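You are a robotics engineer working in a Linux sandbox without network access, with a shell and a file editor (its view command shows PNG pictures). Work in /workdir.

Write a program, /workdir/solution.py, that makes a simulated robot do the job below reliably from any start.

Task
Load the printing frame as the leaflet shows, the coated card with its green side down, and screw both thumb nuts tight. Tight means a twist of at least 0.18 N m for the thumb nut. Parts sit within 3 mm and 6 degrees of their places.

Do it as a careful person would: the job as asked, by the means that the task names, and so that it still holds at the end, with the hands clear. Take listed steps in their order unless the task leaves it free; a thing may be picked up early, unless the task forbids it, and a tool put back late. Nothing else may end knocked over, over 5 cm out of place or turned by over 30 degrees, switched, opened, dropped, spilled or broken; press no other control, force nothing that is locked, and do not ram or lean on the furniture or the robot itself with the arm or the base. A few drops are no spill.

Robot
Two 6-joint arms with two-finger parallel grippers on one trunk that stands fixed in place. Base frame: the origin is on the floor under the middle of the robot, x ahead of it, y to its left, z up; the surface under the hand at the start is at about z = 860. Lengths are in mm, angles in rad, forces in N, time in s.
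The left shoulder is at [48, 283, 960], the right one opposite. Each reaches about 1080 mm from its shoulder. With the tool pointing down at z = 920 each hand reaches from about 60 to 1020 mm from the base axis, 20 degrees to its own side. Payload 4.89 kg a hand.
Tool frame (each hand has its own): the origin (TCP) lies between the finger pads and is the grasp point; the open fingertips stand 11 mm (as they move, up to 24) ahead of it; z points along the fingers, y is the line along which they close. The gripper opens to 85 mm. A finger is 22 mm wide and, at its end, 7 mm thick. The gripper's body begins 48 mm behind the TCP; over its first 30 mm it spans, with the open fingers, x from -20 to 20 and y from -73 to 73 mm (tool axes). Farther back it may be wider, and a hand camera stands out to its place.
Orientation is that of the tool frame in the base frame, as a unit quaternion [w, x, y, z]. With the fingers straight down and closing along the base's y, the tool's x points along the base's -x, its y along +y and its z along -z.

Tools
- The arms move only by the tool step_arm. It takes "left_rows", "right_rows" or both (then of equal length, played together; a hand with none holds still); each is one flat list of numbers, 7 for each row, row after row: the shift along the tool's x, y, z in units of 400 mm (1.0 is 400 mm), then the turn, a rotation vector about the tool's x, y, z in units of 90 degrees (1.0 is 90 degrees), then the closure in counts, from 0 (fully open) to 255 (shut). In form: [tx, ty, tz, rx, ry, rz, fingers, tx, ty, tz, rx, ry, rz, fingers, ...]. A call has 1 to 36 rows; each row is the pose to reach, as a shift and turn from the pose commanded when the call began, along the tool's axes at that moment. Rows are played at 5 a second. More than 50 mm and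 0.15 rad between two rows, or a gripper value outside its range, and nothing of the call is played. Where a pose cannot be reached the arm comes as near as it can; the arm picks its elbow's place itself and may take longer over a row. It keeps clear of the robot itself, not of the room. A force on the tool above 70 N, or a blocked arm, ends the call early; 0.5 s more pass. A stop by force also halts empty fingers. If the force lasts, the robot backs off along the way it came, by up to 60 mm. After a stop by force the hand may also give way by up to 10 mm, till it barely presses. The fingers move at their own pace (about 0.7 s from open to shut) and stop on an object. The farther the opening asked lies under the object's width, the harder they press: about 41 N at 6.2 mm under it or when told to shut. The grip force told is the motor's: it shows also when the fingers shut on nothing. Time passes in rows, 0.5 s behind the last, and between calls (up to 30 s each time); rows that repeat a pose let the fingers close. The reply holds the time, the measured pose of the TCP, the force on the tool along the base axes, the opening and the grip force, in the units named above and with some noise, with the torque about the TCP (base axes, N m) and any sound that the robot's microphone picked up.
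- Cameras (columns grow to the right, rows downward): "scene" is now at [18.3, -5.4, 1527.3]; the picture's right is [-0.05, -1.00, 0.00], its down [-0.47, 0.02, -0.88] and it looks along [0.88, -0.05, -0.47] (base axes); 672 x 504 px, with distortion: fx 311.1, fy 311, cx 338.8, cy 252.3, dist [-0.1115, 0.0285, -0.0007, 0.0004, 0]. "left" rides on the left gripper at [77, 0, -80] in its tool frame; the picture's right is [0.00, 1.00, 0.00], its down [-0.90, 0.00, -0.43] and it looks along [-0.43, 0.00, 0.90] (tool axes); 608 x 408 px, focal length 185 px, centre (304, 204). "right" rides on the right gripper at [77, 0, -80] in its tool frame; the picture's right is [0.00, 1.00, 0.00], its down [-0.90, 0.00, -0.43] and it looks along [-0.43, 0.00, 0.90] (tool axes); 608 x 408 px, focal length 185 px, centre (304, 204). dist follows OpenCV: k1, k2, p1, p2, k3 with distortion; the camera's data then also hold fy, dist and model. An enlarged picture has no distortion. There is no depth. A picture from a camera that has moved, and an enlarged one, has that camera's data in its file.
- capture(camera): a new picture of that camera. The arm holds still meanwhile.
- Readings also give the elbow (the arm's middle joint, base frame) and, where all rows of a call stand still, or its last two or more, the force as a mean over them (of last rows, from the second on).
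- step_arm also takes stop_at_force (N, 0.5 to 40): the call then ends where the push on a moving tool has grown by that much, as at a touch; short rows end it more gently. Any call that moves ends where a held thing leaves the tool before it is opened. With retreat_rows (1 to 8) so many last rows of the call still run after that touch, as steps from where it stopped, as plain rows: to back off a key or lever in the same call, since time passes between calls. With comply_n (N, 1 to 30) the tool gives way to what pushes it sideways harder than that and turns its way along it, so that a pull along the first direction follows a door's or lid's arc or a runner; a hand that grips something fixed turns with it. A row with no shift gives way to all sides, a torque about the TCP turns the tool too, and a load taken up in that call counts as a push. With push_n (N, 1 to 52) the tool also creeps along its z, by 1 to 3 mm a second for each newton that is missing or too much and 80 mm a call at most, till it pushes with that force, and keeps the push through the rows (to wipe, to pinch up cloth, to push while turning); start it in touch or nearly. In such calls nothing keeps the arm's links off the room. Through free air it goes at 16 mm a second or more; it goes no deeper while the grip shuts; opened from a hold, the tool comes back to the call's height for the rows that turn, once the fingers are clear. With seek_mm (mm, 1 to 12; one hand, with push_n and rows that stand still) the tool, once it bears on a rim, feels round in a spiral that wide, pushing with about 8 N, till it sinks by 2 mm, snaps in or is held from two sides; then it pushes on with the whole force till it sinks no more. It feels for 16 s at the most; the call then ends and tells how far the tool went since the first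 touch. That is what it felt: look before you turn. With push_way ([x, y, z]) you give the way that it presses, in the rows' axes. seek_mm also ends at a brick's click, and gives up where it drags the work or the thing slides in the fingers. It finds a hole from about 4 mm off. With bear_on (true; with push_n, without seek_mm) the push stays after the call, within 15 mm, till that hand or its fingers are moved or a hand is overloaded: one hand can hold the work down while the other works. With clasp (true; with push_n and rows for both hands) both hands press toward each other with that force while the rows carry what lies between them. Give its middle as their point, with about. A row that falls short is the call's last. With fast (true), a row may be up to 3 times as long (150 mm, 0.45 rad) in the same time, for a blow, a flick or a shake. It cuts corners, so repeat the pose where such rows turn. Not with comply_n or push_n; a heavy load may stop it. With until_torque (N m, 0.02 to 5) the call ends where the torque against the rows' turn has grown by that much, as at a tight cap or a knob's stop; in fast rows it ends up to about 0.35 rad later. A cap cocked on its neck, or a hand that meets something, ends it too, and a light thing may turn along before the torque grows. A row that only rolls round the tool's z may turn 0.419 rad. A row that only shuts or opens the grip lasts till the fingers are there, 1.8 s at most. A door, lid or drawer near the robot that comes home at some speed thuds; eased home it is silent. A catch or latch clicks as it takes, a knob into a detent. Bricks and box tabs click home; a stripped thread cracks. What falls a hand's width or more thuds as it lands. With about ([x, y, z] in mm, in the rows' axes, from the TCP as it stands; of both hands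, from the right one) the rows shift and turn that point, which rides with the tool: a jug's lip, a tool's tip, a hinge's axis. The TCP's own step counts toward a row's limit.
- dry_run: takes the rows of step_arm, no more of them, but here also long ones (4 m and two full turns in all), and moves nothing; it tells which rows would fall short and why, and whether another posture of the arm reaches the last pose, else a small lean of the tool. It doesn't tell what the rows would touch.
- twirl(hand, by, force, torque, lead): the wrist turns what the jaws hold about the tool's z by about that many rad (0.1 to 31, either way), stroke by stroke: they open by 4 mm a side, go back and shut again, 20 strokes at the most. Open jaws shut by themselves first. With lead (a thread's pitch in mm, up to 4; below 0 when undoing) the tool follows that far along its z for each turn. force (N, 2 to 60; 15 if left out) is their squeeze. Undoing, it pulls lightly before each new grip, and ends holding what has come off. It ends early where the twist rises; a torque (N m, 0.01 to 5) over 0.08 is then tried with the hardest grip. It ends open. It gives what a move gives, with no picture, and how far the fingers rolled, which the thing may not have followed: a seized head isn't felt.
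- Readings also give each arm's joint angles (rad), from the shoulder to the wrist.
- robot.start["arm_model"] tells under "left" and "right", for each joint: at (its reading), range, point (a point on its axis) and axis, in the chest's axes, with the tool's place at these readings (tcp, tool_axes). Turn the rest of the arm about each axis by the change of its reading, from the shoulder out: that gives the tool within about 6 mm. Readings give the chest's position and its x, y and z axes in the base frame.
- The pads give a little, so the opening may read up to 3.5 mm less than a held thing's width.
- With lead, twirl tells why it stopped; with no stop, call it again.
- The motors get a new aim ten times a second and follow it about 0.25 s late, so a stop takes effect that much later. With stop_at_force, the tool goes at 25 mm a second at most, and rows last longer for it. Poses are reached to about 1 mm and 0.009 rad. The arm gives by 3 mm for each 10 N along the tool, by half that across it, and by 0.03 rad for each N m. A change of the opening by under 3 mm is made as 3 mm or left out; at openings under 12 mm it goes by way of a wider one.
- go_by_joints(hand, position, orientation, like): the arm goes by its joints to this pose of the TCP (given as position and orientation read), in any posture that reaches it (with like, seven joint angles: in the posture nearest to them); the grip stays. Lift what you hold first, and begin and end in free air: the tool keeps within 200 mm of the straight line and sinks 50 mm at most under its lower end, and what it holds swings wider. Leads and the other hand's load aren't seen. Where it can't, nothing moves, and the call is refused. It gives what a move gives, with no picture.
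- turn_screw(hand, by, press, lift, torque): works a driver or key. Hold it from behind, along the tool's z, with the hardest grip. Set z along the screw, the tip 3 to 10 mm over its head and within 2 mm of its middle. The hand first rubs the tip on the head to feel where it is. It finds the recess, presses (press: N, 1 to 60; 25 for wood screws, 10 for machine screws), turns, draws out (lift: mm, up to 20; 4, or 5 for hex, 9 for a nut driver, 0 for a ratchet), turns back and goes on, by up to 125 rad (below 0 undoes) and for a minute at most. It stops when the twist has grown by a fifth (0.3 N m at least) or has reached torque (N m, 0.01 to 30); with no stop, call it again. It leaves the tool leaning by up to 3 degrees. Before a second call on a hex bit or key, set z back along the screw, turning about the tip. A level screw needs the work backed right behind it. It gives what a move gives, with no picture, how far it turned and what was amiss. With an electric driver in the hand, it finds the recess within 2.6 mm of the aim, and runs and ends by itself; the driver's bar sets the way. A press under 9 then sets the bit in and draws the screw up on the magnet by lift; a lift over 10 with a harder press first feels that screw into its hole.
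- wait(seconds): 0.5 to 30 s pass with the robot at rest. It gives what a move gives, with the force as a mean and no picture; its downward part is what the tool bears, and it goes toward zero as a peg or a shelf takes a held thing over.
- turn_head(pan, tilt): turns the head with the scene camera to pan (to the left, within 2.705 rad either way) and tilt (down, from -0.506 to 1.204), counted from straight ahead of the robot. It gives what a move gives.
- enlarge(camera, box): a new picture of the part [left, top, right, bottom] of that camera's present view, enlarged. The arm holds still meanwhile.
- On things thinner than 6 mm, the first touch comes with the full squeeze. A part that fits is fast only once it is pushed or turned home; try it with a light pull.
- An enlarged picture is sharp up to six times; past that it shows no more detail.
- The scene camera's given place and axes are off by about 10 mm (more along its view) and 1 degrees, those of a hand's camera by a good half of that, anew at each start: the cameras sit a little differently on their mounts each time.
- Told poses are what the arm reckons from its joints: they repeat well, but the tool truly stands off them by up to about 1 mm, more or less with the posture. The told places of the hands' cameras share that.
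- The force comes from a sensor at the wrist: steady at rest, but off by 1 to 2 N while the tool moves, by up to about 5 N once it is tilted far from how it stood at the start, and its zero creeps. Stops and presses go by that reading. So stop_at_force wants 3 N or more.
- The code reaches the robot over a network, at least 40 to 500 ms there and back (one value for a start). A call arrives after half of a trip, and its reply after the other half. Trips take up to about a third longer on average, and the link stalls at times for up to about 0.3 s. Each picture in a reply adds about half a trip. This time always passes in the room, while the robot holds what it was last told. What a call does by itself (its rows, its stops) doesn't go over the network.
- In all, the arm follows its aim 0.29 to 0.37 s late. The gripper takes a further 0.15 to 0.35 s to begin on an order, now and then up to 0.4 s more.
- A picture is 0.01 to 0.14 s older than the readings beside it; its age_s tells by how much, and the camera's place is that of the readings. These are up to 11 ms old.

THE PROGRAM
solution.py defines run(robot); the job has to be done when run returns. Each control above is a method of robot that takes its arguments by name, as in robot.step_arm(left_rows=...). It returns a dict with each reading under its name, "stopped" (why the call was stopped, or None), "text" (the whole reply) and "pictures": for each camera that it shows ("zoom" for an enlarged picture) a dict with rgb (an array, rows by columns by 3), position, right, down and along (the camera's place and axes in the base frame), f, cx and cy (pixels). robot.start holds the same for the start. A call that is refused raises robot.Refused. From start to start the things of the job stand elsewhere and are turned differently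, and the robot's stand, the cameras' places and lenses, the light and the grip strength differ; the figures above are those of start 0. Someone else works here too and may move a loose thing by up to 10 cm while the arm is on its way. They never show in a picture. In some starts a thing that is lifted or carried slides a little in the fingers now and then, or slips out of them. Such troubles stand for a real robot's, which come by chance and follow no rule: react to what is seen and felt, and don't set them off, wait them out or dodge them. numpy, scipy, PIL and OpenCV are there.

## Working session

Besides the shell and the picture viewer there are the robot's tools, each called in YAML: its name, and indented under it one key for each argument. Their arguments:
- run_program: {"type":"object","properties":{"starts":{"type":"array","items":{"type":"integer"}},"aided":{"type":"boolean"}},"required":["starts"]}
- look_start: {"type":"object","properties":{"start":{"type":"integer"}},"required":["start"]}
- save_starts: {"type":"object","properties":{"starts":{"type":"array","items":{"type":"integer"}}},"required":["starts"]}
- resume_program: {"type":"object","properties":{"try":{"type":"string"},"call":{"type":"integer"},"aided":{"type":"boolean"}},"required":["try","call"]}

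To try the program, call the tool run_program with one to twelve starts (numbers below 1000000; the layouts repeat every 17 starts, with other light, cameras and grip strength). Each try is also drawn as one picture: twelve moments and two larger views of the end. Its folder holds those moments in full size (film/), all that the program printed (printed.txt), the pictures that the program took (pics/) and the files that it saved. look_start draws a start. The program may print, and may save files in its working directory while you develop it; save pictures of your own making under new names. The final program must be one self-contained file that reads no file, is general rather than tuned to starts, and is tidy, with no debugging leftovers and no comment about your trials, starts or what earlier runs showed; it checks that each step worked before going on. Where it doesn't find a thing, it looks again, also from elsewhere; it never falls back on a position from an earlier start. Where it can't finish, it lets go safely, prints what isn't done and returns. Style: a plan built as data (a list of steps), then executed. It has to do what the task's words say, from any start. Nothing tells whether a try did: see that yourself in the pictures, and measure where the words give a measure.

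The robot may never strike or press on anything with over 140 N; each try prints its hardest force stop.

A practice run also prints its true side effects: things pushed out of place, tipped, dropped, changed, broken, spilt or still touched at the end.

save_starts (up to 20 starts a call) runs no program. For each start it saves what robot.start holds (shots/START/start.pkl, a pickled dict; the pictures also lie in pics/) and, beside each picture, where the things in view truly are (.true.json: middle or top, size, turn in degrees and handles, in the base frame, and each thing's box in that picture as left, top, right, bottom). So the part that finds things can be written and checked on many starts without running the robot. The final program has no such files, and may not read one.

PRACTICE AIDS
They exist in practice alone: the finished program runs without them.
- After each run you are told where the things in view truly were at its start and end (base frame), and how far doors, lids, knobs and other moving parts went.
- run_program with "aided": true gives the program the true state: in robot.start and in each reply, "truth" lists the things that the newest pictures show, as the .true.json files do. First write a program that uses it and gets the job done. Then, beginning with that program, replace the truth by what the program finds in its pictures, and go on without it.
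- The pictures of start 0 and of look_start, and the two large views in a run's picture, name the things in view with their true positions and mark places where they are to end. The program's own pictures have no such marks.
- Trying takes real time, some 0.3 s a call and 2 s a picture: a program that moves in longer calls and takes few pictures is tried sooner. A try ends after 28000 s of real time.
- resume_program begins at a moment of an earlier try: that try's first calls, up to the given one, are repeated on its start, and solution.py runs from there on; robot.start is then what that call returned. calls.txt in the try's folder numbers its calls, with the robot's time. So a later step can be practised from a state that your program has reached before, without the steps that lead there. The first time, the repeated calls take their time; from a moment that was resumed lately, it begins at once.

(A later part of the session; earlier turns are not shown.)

run_program:
  starts: [18,19,25,27,30,28,1005,1004,1016,2006,2009,2014]
  aided: true

```text
start 18: the program ran to its end; ended at 1239 s after 570 calls; force stops 0; side effects: none; picture: runs/029_start18/film.png
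truly, at the start (base frame, mm): glass pane middle [885.0, 275.0, 879.0], turned -90.0 degrees; fern negative middle [780.0, 160.0, 879.0], turned -90.0 degrees; coated card middle [780.0, 275.0, 879.0], turned -90.0 degrees; felt pad middle [780.0, -235.0, 879.0], turned -90.0 degrees; pressure back middle [780.0, -115.0, 881.0], turned -90.0 degrees; pressure bar middle [890.0, -140.0, 880.0], turned -90.0 degrees; thumb nut middle [701.0, -227.0, 868.0], turned 49.0 degrees; thumb nut middle [939.0, -154.0, 875.0], turned 165.0 degrees; yellow t-shirt middle [792.0, 470.0, 892.0], its own corners (two of the hem, then the upper outer ends) [[736.0, 432.0, 861.0], [776.0, 453.0, 861.0], [872.0, 422.0, 865.0], [753.0, 561.0, 861.0]], the middle of its top edge [868.0, 517.0, 869.0], 23% lying open
truly, at the end (base frame, mm): glass pane middle [876.0, 30.0, 873.0], turned -91.0 degrees; fern negative middle [876.0, 30.0, 876.0], turned -90.0 degrees; coated card middle [876.0, 30.0, 878.0], turned -90.0 degrees; felt pad middle [876.0, 31.0, 881.0], turned -90.0 degrees; pressure back middle [876.0, 30.0, 885.0], turned -90.0 degrees; pressure bar middle [876.0, 30.0, 890.0], turned -90.0 degrees; thumb nut middle [876.0, 86.0, 900.0], turned -174.0 degrees; thumb nut middle [875.0, -26.0, 899.0], turned 127.0 degrees; blue fern tea towel middle [611.0, -664.0, 880.0], its own corners [[495.0, -751.0, 863.0], [639.0, -709.0, 861.0], [740.0, -633.0, 874.0], [545.0, -630.0, 861.0]], 30% lying open; yellow t-shirt middle [792.0, 470.0, 892.0], its own corners (two of the hem, then the upper outer ends) [[736.0, 432.0, 861.0], [776.0, 453.0, 861.0], [872.0, 422.0, 865.0], [753.0, 561.0, 861.0]], the middle of its top edge [868.0, 517.0, 869.0], 23% lying open
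truly, parts that move: painting bench top left drawer slides from 0 (shut) to 601 (open) mm: 0 at the start, 0 to 0 on the way, 0 at the end; ultrasonic run key slides from 0 (shut) to 4 (open) mm: -0 at the start, -0 to -0 on the way, -0 at the end; painting bench top right drawer slides from 0 (shut) to 601 (open) mm: 0 at the start, 0 to 0 on the way, 0 at the end; painting bench bottom right drawer slides from 0 (shut) to 601 (open) mm: 0 at the start, 0 to 0 on the way, 0 at the end; painting bench bottom left drawer slides from 0 (shut) to 601 (open) mm: 0 at the start, 0 to 0 on the way, 0 at the end
33s Setback: matmul: Input operand 0 does not have enough dimensions (has 0, gufunc core with signature (n?,k),(k,
75s Setback: matmul: Input operand 0 does not have enough dimensions (has 0, gufunc core with signature (n?,k),(k,
end 1238.5 calls 570 cpu 206

start 19: the program ran to its end; ended at 1153 s after 508 calls; force stops 0; side effects: none; picture: runs/029_start19/film.png
truly, at the start (base frame, mm): glass pane middle [885.0, 325.0, 879.0], turned -90.0 degrees; fern negative middle [780.0, 210.0, 879.0], turned -90.0 degrees; coated card middle [780.0, 325.0, 879.0], turned -90.0 degrees; felt pad middle [780.0, -185.0, 879.0], turned -90.0 degrees; pressure back middle [780.0, -65.0, 881.0], turned -90.0 degrees; pressure bar middle [890.0, -90.0, 880.0], turned -90.0 degrees; thumb nut middle [701.0, -111.0, 868.0], turned -162.0 degrees; thumb nut middle [959.0, -90.0, 868.0], turned -37.0 degrees; yellow t-shirt middle [792.0, 520.0, 892.0], its own corners (two of the hem, then the upper outer ends) [[736.0, 482.0, 861.0], [776.0, 503.0, 861.0], [872.0, 472.0, 865.0], [753.0, 611.0, 861.0]], the middle of its top edge [868.0,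 567.0, 869.0], 23% lying open
truly, at the end (base frame, mm): glass pane middle [875.0, 80.0, 873.0], turned -89.0 degrees; fern negative middle [875.0, 80.0, 876.0], turned -90.0 degrees; coated card middle [875.0, 80.0, 878.0], turned -90.0 degrees; felt pad middle [875.0, 80.0, 881.0], turned -90.0 degrees; pressure back middle [875.0, 79.0, 885.0], turned -89.0 degrees; pressure bar middle [875.0, 79.0, 890.0], turned -89.0 degrees; thumb nut middle [875.0, 136.0, 899.0], turned -104.0 degrees; thumb nut middle [875.0, 24.0, 899.0], turned -42.0 degrees; blue fern tea towel middle [611.0, -614.0, 880.0], its own corners [[495.0, -701.0, 863.0], [639.0, -659.0, 861.0], [740.0, -583.0, 874.0], [545.0, -580.0, 861.0]], 30% lying open; yellow t-shirt middle [792.0, 520.0, 892.0], its own corners (two of the hem, then the upper outer ends) [[736.0, 482.0, 861.0], [776.0, 503.0, 861.0], [872.0, 472.0, 865.0], [753.0, 611.0, 861.0]], the middle of its top edge [868.0, 567.0, 869.0], 23% lying open
truly, parts that move: painting bench top left drawer slides from 0 (shut) to 601 (open) mm: 0 at the start, 0 to 0 on the way, 0 at the end; ultrasonic run key slides from 0 (shut) to 4 (open) mm: -0 at the start, -0 to -0 on the way, -0 at the end; painting bench top right drawer slides from 0 (shut) to 601 (open) mm: 0 at the start, 0 to 0 on the way, 0 at the end; painting bench bottom right drawer slides from 0 (shut) to 601 (open) mm: 0 at the start, 0 to 0 on the way, 0 at the end; painting bench bottom left drawer slides from 0 (shut) to 601 (open) mm: 0 at the start, 0 to 0 on the way, 0 at the end
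383s Setback: the left hand did not arrive: stopped in row 5 (left hand): the held thing left the tool; the command
end 1152.6 calls 508 cpu 150

start 25: the program ran to its end; ended at 943 s after 507 calls; force stops 0; side effects: none; picture: runs/029_start25/film.png
truly, at the start (base frame, mm): glass pane middle [885.0, 325.0, 879.0], turned -90.0 degrees; fern negative middle [780.0, 210.0, 879.0], turned -90.0 degrees; coated card middle [780.0, 325.0, 879.0], turned -90.0 degrees; felt pad middle [780.0, -185.0, 879.0], turned -90.0 degrees; pressure back middle [780.0, -65.0, 881.0], turned -90.0 degrees; pressure bar middle [890.0, -90.0, 880.0], turned -90.0 degrees; thumb nut middle [778.0, 45.0, 875.0], turned -144.0 degrees; thumb nut middle [697.0, -141.0, 873.0], turned 96.0 degrees; yellow t-shirt middle [792.0, 520.0, 892.0], its own corners (two of the hem, then the upper outer ends) [[736.0, 482.0, 861.0], [776.0, 503.0, 861.0], [872.0, 472.0, 865.0], [753.0, 611.0, 861.0]], the middle of its top edge [868.0, 567.0, 869.0], 23% lying open; paint rag middle [806.0, -358.0, 861.0], its own corners [[886.0, -430.0, 861.0], [878.0, -282.0, 863.0], [731.0, -288.0, 863.0], [739.0, -435.0, 862.0]], 100% lying open; printing frame parts board middle [830.0, 70.0, 869.0], turned -90.0 degrees; airbrush colour cup middle [930.0, 460.0, 876.0], turned 90.0 degrees
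truly, at the end (base frame, mm): glass pane middle [875.0, 79.0, 873.0], turned -91.0 degrees; fern negative middle [876.0, 80.0, 876.0], turned -90.0 degrees; coated card middle [875.0, 80.0, 879.0], turned -90.0 degrees; felt pad middle [875.0, 80.0, 881.0], turned -90.0 degrees; pressure back middle [875.0, 80.0, 886.0], turned -90.0 degrees; pressure bar middle [875.0, 80.0, 891.0], turned -91.0 degrees; thumb nut middle [875.0, 24.0, 901.0], turned 7.0 degrees; thumb nut middle [876.0, 136.0, 900.0], turned -91.0 degrees; blue fern tea towel middle [611.0, -614.0, 880.0], its own corners [[495.0, -701.0, 863.0], [639.0, -659.0, 861.0], [740.0, -583.0, 874.0], [545.0, -580.0, 861.0]], 30% lying open; yellow t-shirt middle [792.0, 520.0, 892.0], its own corners (two of the hem, then the upper outer ends) [[736.0, 482.0, 861.0], [776.0, 503.0, 861.0], [872.0, 472.0, 865.0], [753.0, 611.0, 861.0]], the middle of its top edge [868.0, 567.0, 869.0], 23% lying open
truly, parts that move: painting bench top left drawer slides from 0 (shut) to 601 (open) mm: 0 at the start, 0 to 0 on the way, 0 at the end; ultrasonic run key slides from 0 (shut) to 4 (open) mm: -0 at the start, -0 to -0 on the way, -0 at the end; painting bench top right drawer slides from 0 (shut) to 601 (open) mm: 0 at the start, 0 to 0 on the way, 0 at the end; painting bench bottom right drawer slides from 0 (shut) to 601 (open) mm: 0 at the start, 0 to 0 on the way, 0 at the end; painting bench bottom left drawer slides from 0 (shut) to 601 (open) mm: 0 at the start, 0 to 0 on the way, 0 at the end
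620s Setback: the outline of the frame does not fit.
end 943.1 calls 507 cpu 119

start 27: the program ran to its end; ended at 1079 s after 485 calls; force stops 0; side effects: none; picture: runs/029_start27/film.png
truly, at the start (base frame, mm): glass pane middle [885.0, 275.0, 879.0], turned -90.0 degrees; fern negative middle [780.0, 160.0, 879.0], turned -90.0 degrees; coated card middle [780.0, 275.0, 879.0], turned -90.0 degrees; felt pad middle [780.0, -235.0, 879.0], turned -90.0 degrees; pressure back middle [780.0, -115.0, 881.0], turned -90.0 degrees; pressure bar middle [890.0, -140.0, 880.0], turned -90.0 degrees; thumb nut middle [786.0, -27.0, 875.0], turned 57.0 degrees; thumb nut middle [940.0, -111.0, 875.0], turned 84.0 degrees; yellow t-shirt middle [792.0, 470.0, 892.0], its own corners (two of the hem, then the upper outer ends) [[736.0, 432.0, 861.0], [776.0, 453.0, 861.0], [872.0, 422.0, 865.0], [753.0, 561.0, 861.0]], the middle of its top edge [868.0, 517.0, 869.0], 23% lying open; airbrush colour cup middle [930.0, 410.0, 876.0], turned 90.0 degrees; printing frame parts board middle [830.0, 20.0, 869.0], turned -90.0 degrees; airbrush colour cup middle [930.0, 470.0, 876.0], turned 90.0 degrees; printing frame middle [875.0, 30.0, 887.0], turned -90.0 degrees; painting bench top left drawer middle [827.0, 180.0, 730.0], slid to 0.0 (shut 0.0, open 601.0)
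truly, at the end (base frame, mm): glass pane middle [875.0, 30.0, 873.0], turned -89.0 degrees; fern negative middle [875.0, 31.0, 876.0], turned -91.0 degrees; coated card middle [874.0, 31.0, 878.0], turned -90.0 degrees; felt pad middle [874.0, 31.0, 881.0], turned -90.0 degrees; pressure back middle [874.0, 30.0, 886.0], turned -90.0 degrees; pressure bar middle [874.0, 30.0, 891.0], turned -90.0 degrees; thumb nut middle [874.0, -26.0, 900.0], turned -3.0 degrees; thumb nut middle [874.0, 86.0, 900.0], turned -14.0 degrees; blue fern tea towel middle [611.0, -664.0, 880.0], its own corners [[495.0, -751.0, 863.0], [639.0, -709.0, 861.0], [740.0, -633.0, 874.0], [545.0, -630.0, 861.0]], 30% lying open; yellow t-shirt middle [792.0, 470.0, 892.0], its own corners (two of the hem, then the upper outer ends) [[736.0, 432.0, 861.0], [776.0, 453.0, 861.0], [872.0, 422.0, 865.0], [753.0, 561.0, 861.0]], the middle of its top edge [868.0, 517.0, 869.0], 23% lying open
truly, parts that move: painting bench top left drawer slides from 0 (shut) to 601 (open) mm: 0 at the start, 0 to 0 on the way, 0 at the end; ultrasonic run key slides from 0 (shut) to 4 (open) mm: -0 at the start, -0 to -0 on the way, -0 at the end; painting bench top right drawer slides from 0 (shut) to 601 (open) mm: 0 at the start, 0 to 0 on the way, 0 at the end; painting bench bottom right drawer slides from 0 (shut) to 601 (open) mm: 0 at the start, 0 to 0 on the way, 0 at the end; painting bench bottom left drawer slides from 0 (shut) to 601 (open) mm: 0 at the start, 0 to 0 on the way, 0 at the end
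end 1079.1 calls 485 cpu 179

start 30: the program ran to its end; ended at 1256 s after 581 calls; force stops 0; side effects: none; picture: runs/029_start30/film.png
truly, at the start (base frame, mm): glass pane middle [885.0, 225.0, 879.0], turned -90.0 degrees; fern negative middle [780.0, 110.0, 879.0], turned -90.0 degrees; coated card middle [780.0, 225.0, 879.0], turned -90.0 degrees; felt pad middle [780.0, -285.0, 879.0], turned -90.0 degrees; pressure back middle [780.0, -165.0, 881.0], turned -90.0 degrees; pressure bar middle [890.0, -190.0, 880.0], turned -90.0 degrees; thumb nut middle [835.0, -263.0, 875.0], turned -6.0 degrees; thumb nut middle [844.0, -313.0, 875.0], turned 34.0 degrees; yellow t-shirt middle [792.0, 420.0, 892.0], its own corners (two of the hem, then the upper outer ends) [[736.0, 382.0, 861.0], [776.0, 403.0, 861.0], [872.0, 372.0, 865.0], [753.0, 511.0, 861.0]], the middle of its top edge [868.0, 467.0, 869.0], 23% lying open
truly, at the end (base frame, mm): glass pane middle [874.0, -21.0, 873.0], turned -90.0 degrees; fern negative middle [875.0, -19.0, 876.0], turned -90.0 degrees; coated card middle [875.0, -20.0, 878.0], turned -90.0 degrees; felt pad middle [875.0, -20.0, 881.0], turned -90.0 degrees; pressure back middle [875.0, -20.0, 885.0], turned -90.0 degrees; pressure bar middle [875.0, -20.0, 890.0], turned -89.0 degrees; thumb nut middle [874.0, -76.0, 899.0], turned -148.0 degrees; thumb nut middle [875.0, 36.0, 899.0], turned -90.0 degrees; yellow t-shirt middle [792.0, 420.0, 892.0], its own corners (two of the hem, then the upper outer ends) [[736.0, 382.0, 861.0], [776.0, 403.0, 861.0], [872.0, 372.0, 865.0], [753.0, 511.0, 861.0]], the middle of its top edge [868.0, 467.0, 869.0], 23% lying open; blue fern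 tea towel middle [611.0, -714.0, 880.0], its own corners [[495.0, -801.0, 863.0], [639.0, -759.0, 861.0], [740.0, -683.0, 874.0], [545.0, -680.0, 861.0]], 30% lying open
truly, parts that move: painting bench top left drawer slides from 0 (shut) to 601 (open) mm: 0 at the start, 0 to 0 on the way, 0 at the end; ultrasonic run key slides from 0 (shut) to 4 (open) mm: -0 at the start, -0 to -0 on the way, -0 at the end; painting bench top right drawer slides from 0 (shut) to 601 (open) mm: 0 at the start, 0 to 0 on the way, 0 at the end; painting bench bottom right drawer slides from 0 (shut) to 601 (open) mm: 0 at the start, 0 to 0 on the way, 0 at the end; painting bench bottom left drawer slides from 0 (shut) to 601 (open) mm: 0 at the start, 0 to 0 on the way, 0 at the end
end 1256.1 calls 581 cpu 101

start 28: the program ran to its end; ended at 1501 s after 661 calls; force stops 0; side effects: cf nut0 is still touched; picture: runs/029_start28/film.png
truly, at the start (base frame, mm): glass pane middle [885.0, 225.0, 879.0], turned -90.0 degrees; fern negative middle [780.0, 110.0, 879.0], turned -90.0 degrees; coated card middle [780.0, 225.0, 879.0], turned -90.0 degrees; felt pad middle [780.0, -285.0, 879.0], turned -90.0 degrees; pressure back middle [780.0, -165.0, 881.0], turned -90.0 degrees; pressure bar middle [890.0, -190.0, 880.0], turned -90.0 degrees; thumb nut middle [703.0, -271.0, 871.0], turned 112.0 degrees; thumb nut middle [717.0, -360.0, 873.0], turned -1.0 degrees; yellow t-shirt middle [792.0, 420.0, 892.0], its own corners (two of the hem, then the upper outer ends) [[736.0, 382.0, 861.0], [776.0, 403.0, 861.0], [872.0, 372.0, 865.0], [753.0, 511.0, 861.0]], the middle of its top edge [868.0, 467.0, 869.0], 23% lying open
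truly, at the end (base frame, mm): glass pane middle [872.0, -20.0, 873.0], turned -90.0 degrees; fern negative middle [872.0, -20.0, 876.0], turned -90.0 degrees; coated card middle [872.0, -20.0, 879.0], turned -90.0 degrees; felt pad middle [872.0, -20.0, 881.0], turned -90.0 degrees; pressure back middle [872.0, -19.0, 886.0], turned -90.0 degrees; pressure bar middle [871.0, -20.0, 891.0], turned -90.0 degrees; thumb nut middle [872.0, -76.0, 901.0], turned -4.0 degrees; thumb nut middle [873.0, 36.0, 900.0], turned -102.0 degrees; printing frame middle [872.0, -20.0, 887.0], turned -90.0 degrees; printing frame parts board middle [827.0, -29.0, 869.0], turned -90.0 degrees; printing frame leaflet middle [1105.0, -25.0, 993.0], turned -83.0 degrees; painting bench top left drawer middle [827.0, 130.0, 730.0], slid to 0.0 (shut 0.0, open 601.0); rinsing jar middle [1040.0, -320.0, 910.0], turned 90.0 degrees; painting bench top right drawer middle [827.0, -330.0, 730.0], slid to 0.0 (shut 0.0, open 601.0); painting bench bottom left drawer middle [827.0, 130.0, 612.0], slid to 0.0 (shut 0.0, open 601.0); paint rag middle [806.0, -458.0, 861.0], its own corners [[886.0, -530.0, 861.0], [878.0, -382.0, 863.0], [731.0, -388.0, 863.0], [739.0, -535.0, 862.0]], 100% lying open
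truly, parts that move: painting bench top left drawer slides from 0 (shut) to 601 (open) mm: 0 at the start, 0 to 0 on the way, 0 at the end; painting bench bottom left drawer slides from 0 (shut) to 601 (open) mm: 0 at the start, 0 to 0 on the way, 0 at the end; painting bench top right drawer slides from 0 (shut) to 601 (open) mm: 0 at the start, 0 to 0 on the way, 0 at the end; painting bench bottom right drawer slides from 0 (shut) to 601 (open) mm: 0 at the start, 0 to 0 on the way, 0 at the end; ultrasonic run key slides from 0 (shut) to 4 (open) mm: -0 at the start, -0 to -0 on the way, -0 at the end
464s Setback: the right hand did not arrive: stopped in row 12 (right hand): the held thing left the tool; the comm
809s Setback: the right hand did not arrive: stopped in row 4 (right hand): the held thing left the tool; the comma
851s Setback: the right hand did not arrive: stopped in row 17 (right hand): the held thing left the tool; the comm
DEV TIME LIMIT
end 1500.4 calls 662 cpu 253

start 1005: the program ran to its end; ended at 1114 s after 520 calls; force stops 0; side effects: none; picture: runs/029_start1005/film.png
truly, at the start (base frame, mm): glass pane middle [885.0, 325.0, 879.0], turned -90.0 degrees; fern negative middle [780.0, 210.0, 879.0], turned -90.0 degrees; coated card middle [780.0, 325.0, 879.0], turned -90.0 degrees; felt pad middle [780.0, -185.0, 879.0], turned -90.0 degrees; pressure back middle [780.0, -65.0, 881.0], turned -90.0 degrees; pressure bar middle [890.0, -90.0, 880.0], turned -90.0 degrees; thumb nut middle [701.0, -111.0, 868.0], turned -162.0 degrees; thumb nut middle [959.0, -90.0, 868.0], turned -37.0 degrees; paint rag middle [806.0, -358.0, 861.0], its own corners [[886.0, -430.0, 861.0], [878.0, -282.0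, 863.0], [731.0, -288.0, 863.0], [739.0, -435.0, 862.0]], 100% lying open; yellow t-shirt middle [792.0, 520.0, 892.0], its own corners (two of the hem, then the upper outer ends) [[736.0, 482.0, 861.0], [776.0, 503.0, 861.0], [872.0, 472.0, 865.0], [753.0, 611.0, 861.0]], the middle of its top edge [868.0, 567.0, 869.0], 23% lying open; printing frame parts board middle [830.0, 70.0, 869.0], turned -90.0 degrees; painting bench top right drawer middle [827.0, -230.0, 730.0], slid to 0.0 (shut 0.0, open 601.0); printing frame middle [875.0, 80.0, 888.0], turned -90.0 degrees
truly, at the end (base frame, mm): glass pane middle [875.0, 79.0, 873.0], turned -90.0 degrees; fern negative middle [875.0, 80.0, 876.0], turned -90.0 degrees; coated card middle [875.0, 79.0, 878.0], turned 90.0 degrees; felt pad middle [875.0, 79.0, 881.0], turned -90.0 degrees; pressure back middle [875.0, 79.0, 886.0], turned -89.0 degrees; pressure bar middle [874.0, 79.0, 891.0], turned -89.0 degrees; thumb nut middle [701.0, -111.0, 868.0], turned -162.0 degrees; thumb nut middle [959.0, -90.0, 868.0], turned -37.0 degrees; blue fern tea towel middle [611.0, -614.0, 880.0], its own corners [[495.0, -701.0, 863.0], [639.0, -659.0, 861.0], [740.0, -583.0, 874.0], [545.0, -580.0, 861.0]], 30% lying open; yellow t-shirt middle [792.0, 520.0, 892.0], its own corners (two of the hem, then the upper outer ends) [[736.0, 482.0, 861.0], [776.0, 503.0, 861.0], [872.0, 472.0, 865.0], [753.0, 611.0, 861.0]], the middle of its top edge [868.0, 567.0, 869.0], 23% lying open
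truly, parts that move: painting bench top right drawer slides from 0 (shut) to 601 (open) mm: 0 at the start, 0 to 0 on the way, 0 at the end; painting bench top left drawer slides from 0 (shut) to 601 (open) mm: 0 at the start, 0 to 0 on the way, 0 at the end; ultrasonic run key slides from 0 (shut) to 4 (open) mm: -0 at the start, -0 to -0 on the way, -0 at the end; painting bench bottom right drawer slides from 0 (shut) to 601 (open) mm: 0 at the start, 0 to 0 on the way, 0 at the end; painting bench bottom left drawer slides from 0 (shut) to 601 (open) mm: 0 at the start, 0 to 0 on the way, 0 at the end
104s Setback: the left hand did not arrive: the held thing left the tool (injected).
133s Setback: the left hand did not arrive: stopped in row 9 (left hand): the held thing left the tool; the command
205s Setback: the left hand did not arrive: the held thing left the tool (injected).
238s Setback: the left hand did not arrive: stopped in row 6 (left hand): the held thing left the tool; the command
317s Setback: the left hand did not arrive: the held thing left the tool (injected).
407s Setback: the left hand did not arrive: stopped in row 5 (left hand): the held thing left the tool; the command
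556s Setback: the left hand did not arrive: the held thing left the tool (injected).
707s Setback: the left hand did not arrive: the held thing left the tool (injected).
932s Setback: the pressure back does not go into its place.
1008s Setback: the right hand did not arrive: the held thing left the tool (injected).
end 1113.6 calls 520 cpu 382

start 1004: the program ran to its end; ended at 637 s after 303 calls; force stops 0; side effects: none; picture: runs/029_start1004/film.png
truly, at the start (base frame, mm): glass pane middle [885.0, 275.0, 879.0], turned -90.0 degrees; fern negative middle [780.0, 160.0, 879.0], turned -90.0 degrees; coated card middle [780.0, 275.0, 879.0], turned -90.0 degrees; felt pad middle [780.0, -235.0, 879.0], turned -90.0 degrees; pressure back middle [780.0, -115.0, 881.0], turned -90.0 degrees; pressure bar middle [890.0, -140.0, 880.0], turned -90.0 degrees; thumb nut middle [701.0, -227.0, 868.0], turned 49.0 degrees; thumb nut middle [939.0, -154.0, 875.0], turned 165.0 degrees
truly, at the end (base frame, mm): glass pane middle [875.0, 30.0, 873.0], turned 90.0 degrees; fern negative middle [875.0, 31.0, 876.0], turned -90.0 degrees; coated card middle [875.0, 30.0, 878.0], turned 91.0 degrees; felt pad middle [875.0, 30.0, 881.0], turned -90.0 degrees; pressure back middle [875.0, 30.0, 886.0], turned -90.0 degrees; pressure bar middle [875.0, 29.0, 891.0], turned -90.0 degrees; thumb nut middle [701.0, -227.0, 868.0], turned 49.0 degrees; thumb nut middle [939.0, -154.0, 875.0], turned 165.0 degrees; blue fern tea towel middle [611.0, -664.0, 880.0], its own corners [[495.0, -751.0, 863.0], [639.0, -709.0, 861.0], [740.0, -633.0, 874.0], [545.0, -630.0, 861.0]], 30% lying open; yellow t-shirt middle [792.0, 470.0, 892.0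], its own corners (two of the hem, then the upper outer ends) [[736.0, 432.0, 861.0], [776.0, 453.0, 861.0], [872.0, 422.0, 865.0], [753.0, 561.0, 861.0]], the middle of its top edge [868.0, 517.0, 869.0], 23% lying open
truly, parts that move: painting bench top left drawer slides from 0 (shut) to 601 (open) mm: 0 at the start, 0 to 0 on the way, 0 at the end; ultrasonic run key slides from 0 (shut) to 4 (open) mm: -0 at the start, -0 to -0 on the way, -0 at the end; painting bench top right drawer slides from 0 (shut) to 601 (open) mm: 0 at the start, 0 to 0 on the way, 0 at the end; painting bench bottom right drawer slides from 0 (shut) to 601 (open) mm: 0 at the start, 0 to 0 on the way, 0 at the end; painting bench bottom left drawer slides from 0 (shut) to 601 (open) mm: 0 at the start, 0 to 0 on the way, 0 at the end
110s Setback: the left hand did not arrive: the held thing left the tool (injected).
204s Setback: the left hand did not arrive: the held thing left the tool (injected).
275s Setback: the left hand did not arrive: the held thing left the tool (injected).
435s Setback: the right hand did not arrive: the held thing left the tool (injected).
517s Setback: the right hand did not arrive: the held thing left the tool (injected).
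583s Setback: the right hand did not arrive: the held thing left the tool (injected).
end 637.0 calls 303 cpu 221

start 1016: the program ran to its end; ended at 703 s after 295 calls; force stops 0; side effects: none; picture: runs/029_start1016/film.png
truly, at the start (base frame, mm): glass pane middle [885.0, 225.0, 879.0], turned -90.0 degrees; fern negative middle [780.0, 110.0, 879.0], turned -90.0 degrees; coated card middle [780.0, 225.0, 879.0], turned -90.0 degrees; felt pad middle [780.0, -285.0, 879.0], turned -90.0 degrees; pressure back middle [780.0, -165.0, 881.0], turned -90.0 degrees; pressure bar middle [890.0, -190.0, 880.0], turned -90.0 degrees; thumb nut middle [835.0, -263.0, 875.0], turned -6.0 degrees; thumb nut middle [844.0, -313.0, 875.0], turned 34.0 degrees; yellow t-shirt middle [792.0, 420.0, 892.0], its own corners (two of the hem, then the upper outer ends) [[736.0, 382.0, 861.0], [776.0, 403.0, 861.0], [872.0, 372.0, 865.0], [753.0, 511.0, 861.0]], the middle of its top edge [868.0, 467.0, 869.0], 23% lying open
truly, at the end (base frame, mm): glass pane middle [875.0, -19.0, 873.0], turned -90.0 degrees; fern negative middle [875.0, -19.0, 876.0], turned -90.0 degrees; coated card middle [874.0, -20.0, 878.0], turned -90.0 degrees; felt pad middle [874.0, -20.0, 881.0], turned -90.0 degrees; pressure back middle [874.0, -20.0, 886.0], turned -90.0 degrees; pressure bar middle [875.0, -21.0, 891.0], turned -91.0 degrees; thumb nut middle [835.0, -263.0, 875.0], turned -6.0 degrees; thumb nut middle [844.0, -313.0, 875.0], turned 34.0 degrees; yellow t-shirt middle [792.0, 420.0, 892.0], its own corners (two of the hem, then the upper outer ends) [[736.0, 382.0, 861.0], [776.0, 403.0, 861.0], [872.0, 372.0, 865.0], [753.0,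 511.0, 861.0]], the middle of its top edge [868.0, 467.0, 869.0], 23% lying open; blue fern tea towel middle [611.0, -714.0, 880.0], its own corners [[495.0, -801.0, 863.0], [639.0, -759.0, 861.0], [740.0, -683.0, 874.0], [545.0, -680.0, 861.0]], 30% lying open
truly, parts that move: painting bench top left drawer slides from 0 (shut) to 601 (open) mm: 0 at the start, 0 to 0 on the way, 0 at the end; ultrasonic run key slides from 0 (shut) to 4 (open) mm: -0 at the start, -0 to -0 on the way, -0 at the end; painting bench top right drawer slides from 0 (shut) to 601 (open) mm: 0 at the start, 0 to 0 on the way, 0 at the end; painting bench bottom right drawer slides from 0 (shut) to 601 (open) mm: 0 at the start, 0 to 0 on the way, 0 at the end; painting bench bottom left drawer slides from 0 (shut) to 601 (open) mm: 0 at the start, 0 to 0 on the way, 0 at the end
133s Setback: the left hand did not arrive: the held thing left the tool (injected).
224s Setback: the left hand did not arrive: the held thing left the tool (injected).
306s Setback: the left hand did not arrive: the held thing left the tool (injected).
476s Setback: the right hand did not arrive: the held thing left the tool (injected).
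558s Setback: the right hand did not arrive: the held thing left the tool (injected).
635s Setback: the right hand did not arrive: the held thing left the tool (injected).
end 702.6 calls 295 cpu 181

start 2006: the program ran to its end; ended at 1002 s after 413 calls; force stops 0; side effects: cf nut0 is still touched; picture: runs/029_start2006/film.png
truly, at the start (base frame, mm): glass pane middle [885.0, 225.0, 879.0], turned -90.0 degrees; fern negative middle [780.0, 110.0, 879.0], turned -90.0 degrees; coated card middle [780.0, 225.0, 879.0], turned -90.0 degrees; felt pad middle [780.0, -285.0, 879.0], turned -90.0 degrees; pressure back middle [780.0, -165.0, 881.0], turned -90.0 degrees; pressure bar middle [890.0, -190.0, 880.0], turned -90.0 degrees; thumb nut middle [839.0, -231.0, 875.0], turned -97.0 degrees; thumb nut middle [725.0, -331.0, 875.0], turned 1.0 degrees
truly, at the end (base frame, mm): glass pane middle [845.0, 206.0, 879.0], turned -94.0 degrees; fern negative middle [735.0, 98.0, 879.0], turned -94.0 degrees; coated card middle [742.0, 213.0, 879.0], turned -94.0 degrees; felt pad middle [713.0, -299.0, 879.0], turned -94.0 degrees; pressure back middle [719.0, -178.0, 881.0], turned -92.0 degrees; pressure bar middle [829.0, -207.0, 880.0], turned -92.0 degrees; thumb nut middle [789.0, -196.0, 876.0], turned -54.0 degrees; thumb nut middle [820.0, 18.0, 906.0], turned -164.0 degrees; printing frame parts board middle [772.0, -46.0, 869.0], turned -93.0 degrees; printing frame middle [817.0, -38.0, 887.0], turned -93.0 degrees; painting bench top right drawer middle [827.0, -330.0, 730.0], slid to 0.0 (shut 0.0, open 601.0); paint rag middle [806.0, -458.0, 861.0], its own corners [[886.0, -530.0, 861.0], [878.0, -382.0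, 863.0], [731.0, -388.0, 863.0], [739.0, -535.0, 862.0]], 100% lying open; rinsing jar middle [1040.0, -320.0, 910.0], turned 90.0 degrees; painting bench bottom right drawer middle [827.0, -330.0, 612.0], slid to 0.0 (shut 0.0, open 601.0); printing frame leaflet middle [1112.0, -3.0, 993.0], turned -103.0 degrees; painting bench top left drawer middle [827.0, 130.0, 730.0], slid to 0.0 (shut 0.0, open 601.0)
truly, parts that move: painting bench top left drawer slides from 0 (shut) to 601 (open) mm: 0 at the start, 0 to 0 on the way, 0 at the end; ultrasonic run key slides from 0 (shut) to 4 (open) mm: -0 at the start, -0 to -0 on the way, -0 at the end; painting bench bottom left drawer slides from 0 (shut) to 601 (open) mm: 0 at the start, 0 to 0 on the way, 0 at the end; painting bench top right drawer slides from 0 (shut) to 601 (open) mm: 0 at the start, 0 to 0 on the way, 0 at the end; painting bench bottom right drawer slides from 0 (shut) to 601 (open) mm: 0 at the start, 0 to 0 on the way, 0 at the end
138s Setback: the right hand did not arrive: stopped in row 6 (right hand): the held thing left the tool; the comma
266s Setback: the right hand did not arrive: stopped in row 6 (right hand): the held thing left the tool; the comma
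459s Setback: the first nut does not go into its place.
506s Setback: the outline of the frame does not fit.
884s Setback: the first nut is still not in its place.
934s Setback: the right hand did not arrive: the held thing left the tool (injected).
962s Setback: the right hand did not arrive: the held thing left the tool (injected).
DEV TIME LIMIT
end 1002.0 calls 414 cpu 388

start 2009: the program ran to its end; ended at 1000 s after 537 calls; force stops 0; side effects: cf nut1 is still touched; picture: runs/029_start2009/film.png
truly, at the start (base frame, mm): glass pane middle [835.0, 275.0, 879.0], turned -90.0 degrees; fern negative middle [730.0, 160.0, 879.0], turned -90.0 degrees; coated card middle [730.0, 275.0, 879.0], turned -90.0 degrees; felt pad middle [730.0, -235.0, 879.0], turned -90.0 degrees; pressure back middle [730.0, -115.0, 881.0], turned -90.0 degrees; pressure bar middle [840.0, -140.0, 880.0], turned -90.0 degrees; thumb nut middle [652.0, -211.0, 870.0], turned 117.0 degrees; thumb nut middle [829.0, -304.0, 867.0], turned 125.0 degrees; paint rag middle [756.0, -408.0, 861.0], its own corners [[836.0, -480.0, 861.0], [828.0, -332.0, 863.0], [681.0, -338.0, 863.0], [689.0, -485.0, 862.0]], 100% lying open; printing frame parts board middle [780.0, 20.0, 869.0], turned -90.0 degrees; yellow t-shirt middle [742.0, 470.0, 892.0], its own corners (two of the hem, then the upper outer ends) [[686.0, 432.0, 861.0], [726.0, 453.0, 861.0], [822.0, 422.0, 865.0], [703.0, 561.0, 861.0]], the middle of its top edge [818.0, 517.0, 869.0], 23% lying open
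truly, at the end (base frame, mm): glass pane middle [835.0, 275.0, 879.0], turned -90.0 degrees; fern negative middle [730.0, 160.0, 879.0], turned -90.0 degrees; coated card middle [730.0, 275.0, 879.0], turned -90.0 degrees; felt pad middle [730.0, -235.0, 879.0], turned -90.0 degrees; pressure back middle [730.0, -115.0, 881.0], turned -90.0 degrees; pressure bar middle [840.0, -140.0, 880.0], turned -90.0 degrees; thumb nut middle [651.0, -211.0, 870.0], turned 120.0 degrees; thumb nut middle [711.0, 30.0, 928.0], turned 135.0 degrees; printing frame parts board middle [780.0, 20.0, 869.0], turned -90.0 degrees; printing frame middle [825.0, 30.0, 888.0], turned -90.0 degrees; painting bench top left drawer middle [777.0, 180.0, 730.0], slid to 0.0 (shut 0.0, open 601.0); printing frame leaflet middle [1075.0, 82.0, 993.0], turned -88.0 degrees; painting bench bottom left drawer middle [777.0, 180.0, 612.0], slid to 0.0 (shut 0.0, open 601.0); painting bench top right drawer middle [777.0, -280.0, 730.0], slid to 0.0 (shut 0.0, open 601.0); yellow t-shirt middle [742.0, 470.0, 892.0], its own corners (two of the hem, then the upper outer ends) [[686.0, 432.0, 861.0], [726.0, 453.0, 861.0], [822.0, 422.0, 865.0], [703.0, 561.0, 861.0]], the middle of its top edge [818.0, 517.0, 869.0], 23% lying open; rinsing jar middle [990.0, -270.0, 910.0], turned 90.0 degrees
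truly, parts that move: ultrasonic run key slides from 0 (shut) to 4 (open) mm: -0 at the start, -0 to -0 on the way, -0 at the end; painting bench top left drawer slides from 0 (shut) to 601 (open) mm: 0 at the start, 0 to 0 on the way, 0 at the end; painting bench top right drawer slides from 0 (shut) to 601 (open) mm: 0 at the start, 0 to 0 on the way, 0 at the end; painting bench bottom right drawer slides from 0 (shut) to 601 (open) mm: 0 at the start, 0 to 0 on the way, 0 at the end; painting bench bottom left drawer slides from 0 (shut) to 601 (open) mm: 0 at the start, 0 to 0 on the way, 0 at the end
292s Setback: the first nut is still not in its place.
502s Setback: the first nut is still not in its place.
712s Setback: the first nut is still not in its place.
920s Setback: the first nut is still not in its place.
DEV TIME LIMIT
end 1000.2 calls 538 cpu 85

start 2014: the program ran to its end; ended at 1006 s after 554 calls; force stops 0; side effects: none; picture: runs/029_start2014/film.png
truly, at the start (base frame, mm): glass pane middle [885.0, 325.0, 879.0], turned -90.0 degrees; fern negative middle [780.0, 210.0, 879.0], turned -90.0 degrees; coated card middle [780.0, 325.0, 879.0], turned -90.0 degrees; felt pad middle [780.0, -185.0, 879.0], turned -90.0 degrees; pressure back middle [780.0, -65.0, 881.0], turned -90.0 degrees; pressure bar middle [890.0, -90.0, 880.0], turned -90.0 degrees; thumb nut middle [778.0, 45.0, 875.0], turned -144.0 degrees; thumb nut middle [697.0, -141.0, 873.0], turned 96.0 degrees
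truly, at the end (base frame, mm): glass pane middle [885.0, 325.0, 879.0], turned -90.0 degrees; fern negative middle [780.0, 210.0, 879.0], turned -90.0 degrees; coated card middle [780.0, 325.0, 879.0], turned -90.0 degrees; felt pad middle [780.0, -185.0, 879.0], turned -90.0 degrees; pressure back middle [780.0, -65.0, 881.0], turned -90.0 degrees; pressure bar middle [890.0, -90.0, 880.0], turned -90.0 degrees; thumb nut middle [760.0, 81.0, 875.0], turned -154.0 degrees; thumb nut middle [697.0, -141.0, 873.0], turned 96.0 degrees; printing frame parts board middle [830.0, 70.0, 869.0], turned -90.0 degrees; printing frame middle [875.0, 80.0, 888.0], turned -90.0 degrees; painting bench top left drawer middle [827.0, 230.0, 730.0], slid to 0.0 (shut 0.0, open 601.0); printing frame leaflet middle [1090.0, 98.0, 993.0], turned -85.0 degrees; painting bench bottom left drawer middle [827.0, 230.0, 612.0], slid to 0.0 (shut 0.0, open 601.0); painting bench top right drawer middle [827.0, -230.0, 730.0], slid to 0.0 (shut 0.0, open 601.0); rinsing jar middle [1040.0, -220.0, 910.0], turned 90.0 degrees; airbrush colour cup middle [930.0, 460.0, 876.0], turned 90.0 degrees
truly, parts that move: painting bench top left drawer slides from 0 (shut) to 601 (open) mm: 0 at the start, 0 to 0 on the way, 0 at the end; ultrasonic run key slides from 0 (shut) to 4 (open) mm: -0 at the start, -0 to -0 on the way, -0 at the end; painting bench top right drawer slides from 0 (shut) to 601 (open) mm: 0 at the start, 0 to 0 on the way, 0 at the end; painting bench bottom right drawer slides from 0 (shut) to 601 (open) mm: 0 at the start, 0 to 0 on the way, 0 at the end; painting bench bottom left drawer slides from 0 (shut) to 601 (open) mm: 0 at the start, 0 to 0 on the way, 0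 at the end
293s Setback: the first nut is still not in its place.
485s Setback: the first nut is still not in its place.
684s Setback: the first nut is still not in its place.
872s Setback: the right hand did not arrive: stopped in row 3 (right hand): the held thing left the tool; the comma
DEV TIME LIMIT
end 1005.4 calls 555 cpu 90
```

```bash
cd /workdir/runs; grep -n -B4 "matmul" 029_start18/dev.txt | cut -c1-170; echo; awk '/== flip first/{f=1} f' 029_start2006/dev.txt | cut -c1-160 | sed 's/ \[0\.[0-9, .]*\]\?$//' | sed -n 1,200p | awk '$1>330 && $1<720' | grep -v "goal\|>> Look" | head -90
```

```text
5-  32.6 #16   l sees negative [781.1 158.4 878.4] yaw -0.2 tilt 0.4 | err [ 1.1 -1.6 -0.6] yaw 0 tilt 0 [0.84, 0.84, 0.84, 0.84, 0.84, 0.84]
6-  32.6 #17   l sees coated card [781.1 273.5 879.2] yaw -0.2 tilt 179.7 | err [ 1.1 -1.5  0.2] yaw 0 tilt 0 [0.8, 0.96]
7-  32.6 #18   l sees pressure back [ 779.5 -116.   883.1] yaw -0.2 tilt 0.3 | err [-0.5 -1.   2.1] yaw 0 tilt 0 [0.98]
8-  32.6 #19   l sees pressure bar [ 893.  -146.5  878. ] yaw -0.8 tilt 1.2 | err [ 3.  -6.5 -2. ] yaw 0 tilt 0 [0.77, 0.93]
9:  32.6 #20 >> Setback: matmul: Input operand 0 does not have enough dimensions (has 0, gufunc core with signature (n?,k),(k,m?)->(n?,m?) requires 1).
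--
12-  75.1 #33   measure FAILED the outline of the frame does not fit
13-  75.1 #34   l sees glass pane [885.6 274.2 878.9] yaw 0.1 tilt 0.3 | err [ 0.6 -0.8 -0.1] yaw 0 tilt 0 [0.84, 0.84, 0.76, 0.84, 0.84, 0.84]
14-  75.1 #35   l sees negative [780.1 158.9 879. ] yaw -0.1 tilt 0.7 | err [ 0.1 -1.1 -0. ] yaw 0 tilt 0 [0.84, 0.84, 0.84, 0.84, 0.84, 0.84]
15-  75.1 #36   l sees coated card [780.  274.1 879.7] yaw 0.0 tilt 179.6 | err [-0.  -0.9  0.7] yaw 0 tilt 0 [0.81, 0.98]
16:  75.1 #37 >> Setback: matmul: Input operand 0 does not have enough dimensions (has 0, gufunc core with signature (n?,k),(k,m?)->(n?,m?) requires 1).

 334.6 #119   r sees first nut [ 683.  -297.5  864.4] yaw -89.6 tilt 178.8 | err [-1.  -0.4  0.1] yaw 67 tilt 180
 339.9 #121   feel True left [-0.6  0.1  3.6] F [ 0.3  0.3 -0.1]
 343.5 #123   grasped 25.6 22.7 short by [-0.9 -0.2  3.6]
 348.8 #125   r sees first nut [759.8 -20.5 938.4] yaw -179.2 tilt 90.4 | err [ 0.1 -0.6 -1.6] yaw 0 tilt 89
 351.1 #127   r sees first nut [759.9 -19.9 884.2] yaw -178.0 tilt 92.5 | err [ 0.2 -0.9 -1.7] yaw -1 tilt 88
 358.2 #132   feel True left [-0.1 -0.   7.2] F [-0.9 -0.6  1.6]
 365.9 #138   feel True left [-0.1 -0.3  7.4] F [-1.4 -0.6  1.7]
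 373.6 #144   feel True left [-0.1  0.1  7. ] F [-0.4 -0.3  0.7]
 381.3 #150   feel True left [-0.1 -0.2  7.4] F [-0.4 -0.4  1.8]
 389.0 #156   feel True left [-0.1  0.3  7.3] F [-0.2 -0.4  1.7]
 396.6 #162   feel True left [ 0.  -0.   7.2] F [-0.3 -0.5  1.4]
 404.3 #168   feel True left [ 0.6 -0.1  7.3] F [-1.9 -0.2  1.4]
 411.9 #174   feel True left [-0.1  0.2  7.2] F [-0.4 -0.7  1.1]
 419.5 #180   feel True left [-0.4  0.2  7.2] F [-0.3 -1.   0.6]
 427.1 #186   feel True left [ 0.1 -0.   7.2] F [-0.7 -0.7  0.6]
 434.6 #192   feel True left [0.8 0.3 7. ] F [-1.4 -0.7  1.3]
 442.3 #198   feel True left [0.2 0.1 7.2] F [-0.2 -0.8  2. ]
 449.9 #204   feel True left [0.5 0.4 7.3] F [-0.9 -0.3  1. ]
 457.5 #210   feel True left [-0.2  0.1  7.3] F [-0.9 -0.8  0.8]
 458.8 #211 >> Setback: the first nut does not go into its place.
 460.1 #212   feel True left [ 0.   0.  31.6] F [-0.5 -0.3  0.3]
 463.2 #214 == set the first nut on a stud
 474.1 #219   r studied first nut [758.5 -20.5 879.7] yaw 0.3 tilt 89.6 | err [-1.3 -0.5 -1.3] yaw 0 tilt 90
 474.1 #219 grip right off [ 3.8 -0.  -5.6] toolz [-3.4 -0.  -9.4] cam [ 9.4  0.  -3.4] (1.6s)
 484.2 #222   r sees first nut [758.3 -20.  879.7] yaw 0.1 tilt 90.1 | err [-1.5  0.  -1.3] yaw 0 tilt 90
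 489.5 #224   feel False left [ 0.2 -0.1  0.4] F [-0.4  0.7 -0.9]
 492.8 #226   grasped 25.6 23.3 short by [ 0.  -0.   0.5]
 503.4 #229   r sees first nut [872.7  36.7 936.4] yaw 90.4 tilt 0.5 | err [-1.4  0.7 -2.4] yaw 80 tilt 0
 503.4 #230   r sees frame [874.  -19.6 881.6] yaw 0.1 tilt 0.0 | err [-1.   0.4 -6.4] yaw 0 tilt 0
 505.9 #232   r sees first nut [873.8  36.5 919.4] yaw 89.9 tilt 0.5 | err [-2.2  0.5 -3.3] yaw 79 tilt 0
 505.9 #233   measure FAILED the outline of the frame does not fit
 505.9 #233 >> Setback: the outline of the frame does not fit.
 508.3 #234   feel True left [ 0.4 -0.9 57.1] F [-0.2 -1.1 -0.9]
 511.4 #236 == set the first nut on a stud
 514.3 #238   r sees frame [873.  -20.3 883.1] yaw 0.0 tilt 0.0 | err [-2.  -1.3 -4.9] yaw 0 tilt 0
 516.5 #240   sight_nut FAILED a nut is not where it was
 516.5 #240   study_nut FAILED a nut is not where it was
 516.5 #240 search first nut
 518.8 #243   recognise first nut [879.6 -41.9 879.4] yaw 89.7 tilt 2.3 | err [-2.3 -0.   1.7] yaw -38 tilt 0 0.15
 524.8 #245   r sees frame [874.1 -19.7 883.6] yaw 0.0 tilt 0.0 | err [-0.9 -0.7 -4.4] yaw 0 tilt 0
 531.8 #249   r studied first nut [880.3 -42.9 877.2] yaw -0.0 tilt 3.4 | err [-1.5 -0.9 -0.6] yaw -38 tilt 0
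 531.8 #249   best_grip FAILED there is no room to grip the first nut
 531.8 #249 shove first nut right [34. -0.  0.] pressing [884.7 -42.9 910.9] (2.2s)
 570.0 #251   feel False left [0.1 0.6 1.4] F [-0.9  0.2  2.3]
 571.9 #252   feel True left [-20.7   0.1   0. ] F [-0.2 -0.4  1.6]
 577.4 #255   r sees frame [873.6 -20.1 883. ] yaw 0.3 tilt 0.0 | err [-2.4 -1.1 -5. ] yaw 0 tilt 0
 584.4 #259   r studied first nut [889.  -42.2 877.5] yaw 3.1 tilt 6.3 | err [-1.8 -1.4 -0.2] yaw -37 tilt 0
 584.4 #259   best_grip FAILED there is no room to grip the first nut
 584.4 #259 shove first nut right [27.4 -9.6  0. ] pressing [890.5 -38.1 911.3] (1.8s)
 622.9 #261   feel False left [-0.2 -0.1  0.9] F [-0.9  0.1  2. ]
 624.5 #262   feel True left [-20.1   6.5   0.2] F [-0.6 -0.4  0.4]
 633.5 #266   r sees frame [873.5 -20.  882.7] yaw 0.3 tilt 0.0 | err [-2.5 -1.  -5.3] yaw 0 tilt 0
 635.7 #268   sight_nut FAILED a nut is not where it was
 635.7 #268   study_nut FAILED a nut is not where it was
 635.7 #268 search first nut
 637.9 #271   recognise first nut [888.8 -41.9 879.3] yaw 3.1 tilt 2.2 | err [-2.2 -1.   1.5] yaw -37 tilt 0 0.2
 643.9 #273   r sees frame [874.9 -19.7 883.5] yaw 0.0 tilt 0.0 | err [-1.1 -0.7 -4.5] yaw 0 tilt 0
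 650.8 #277   r studied first nut [889.2 -41.9 877.5] yaw -2.1 tilt 6.8 | err [-1.4 -0.9 -0.3] yaw -37 tilt 0
 650.8 #277   best_grip FAILED there is no room to grip the first nut
 650.8 #277 shove first nut left [24.5 53.7  0. ] pressing [893.2 -43.7 911.2] (2.0s)
 695.4 #280   feel True left [-0.1  0.4  2.7] F [-0.3  0.4  0.5]
 705.8 #284   measure FAILED the outline of the frame does not fit
 705.8 #284 search frame
 708.3 #287   measure FAILED the outline of the frame does not fit
 708.3 #288   measure FAILED the outline of the frame does not fit
 715.1 #291   l sees frame [885.1   2.  884.2] yaw 1.3 tilt 0.0 | err [ 0.1 -0.  -3.8] yaw 1 tilt 0
 718.8 #293   l sees frame [885.8   1.1 884.5] yaw 1.2 tilt 0.0 | err [ 0.8 -0.9 -3.5] yaw 1 tilt 0
```

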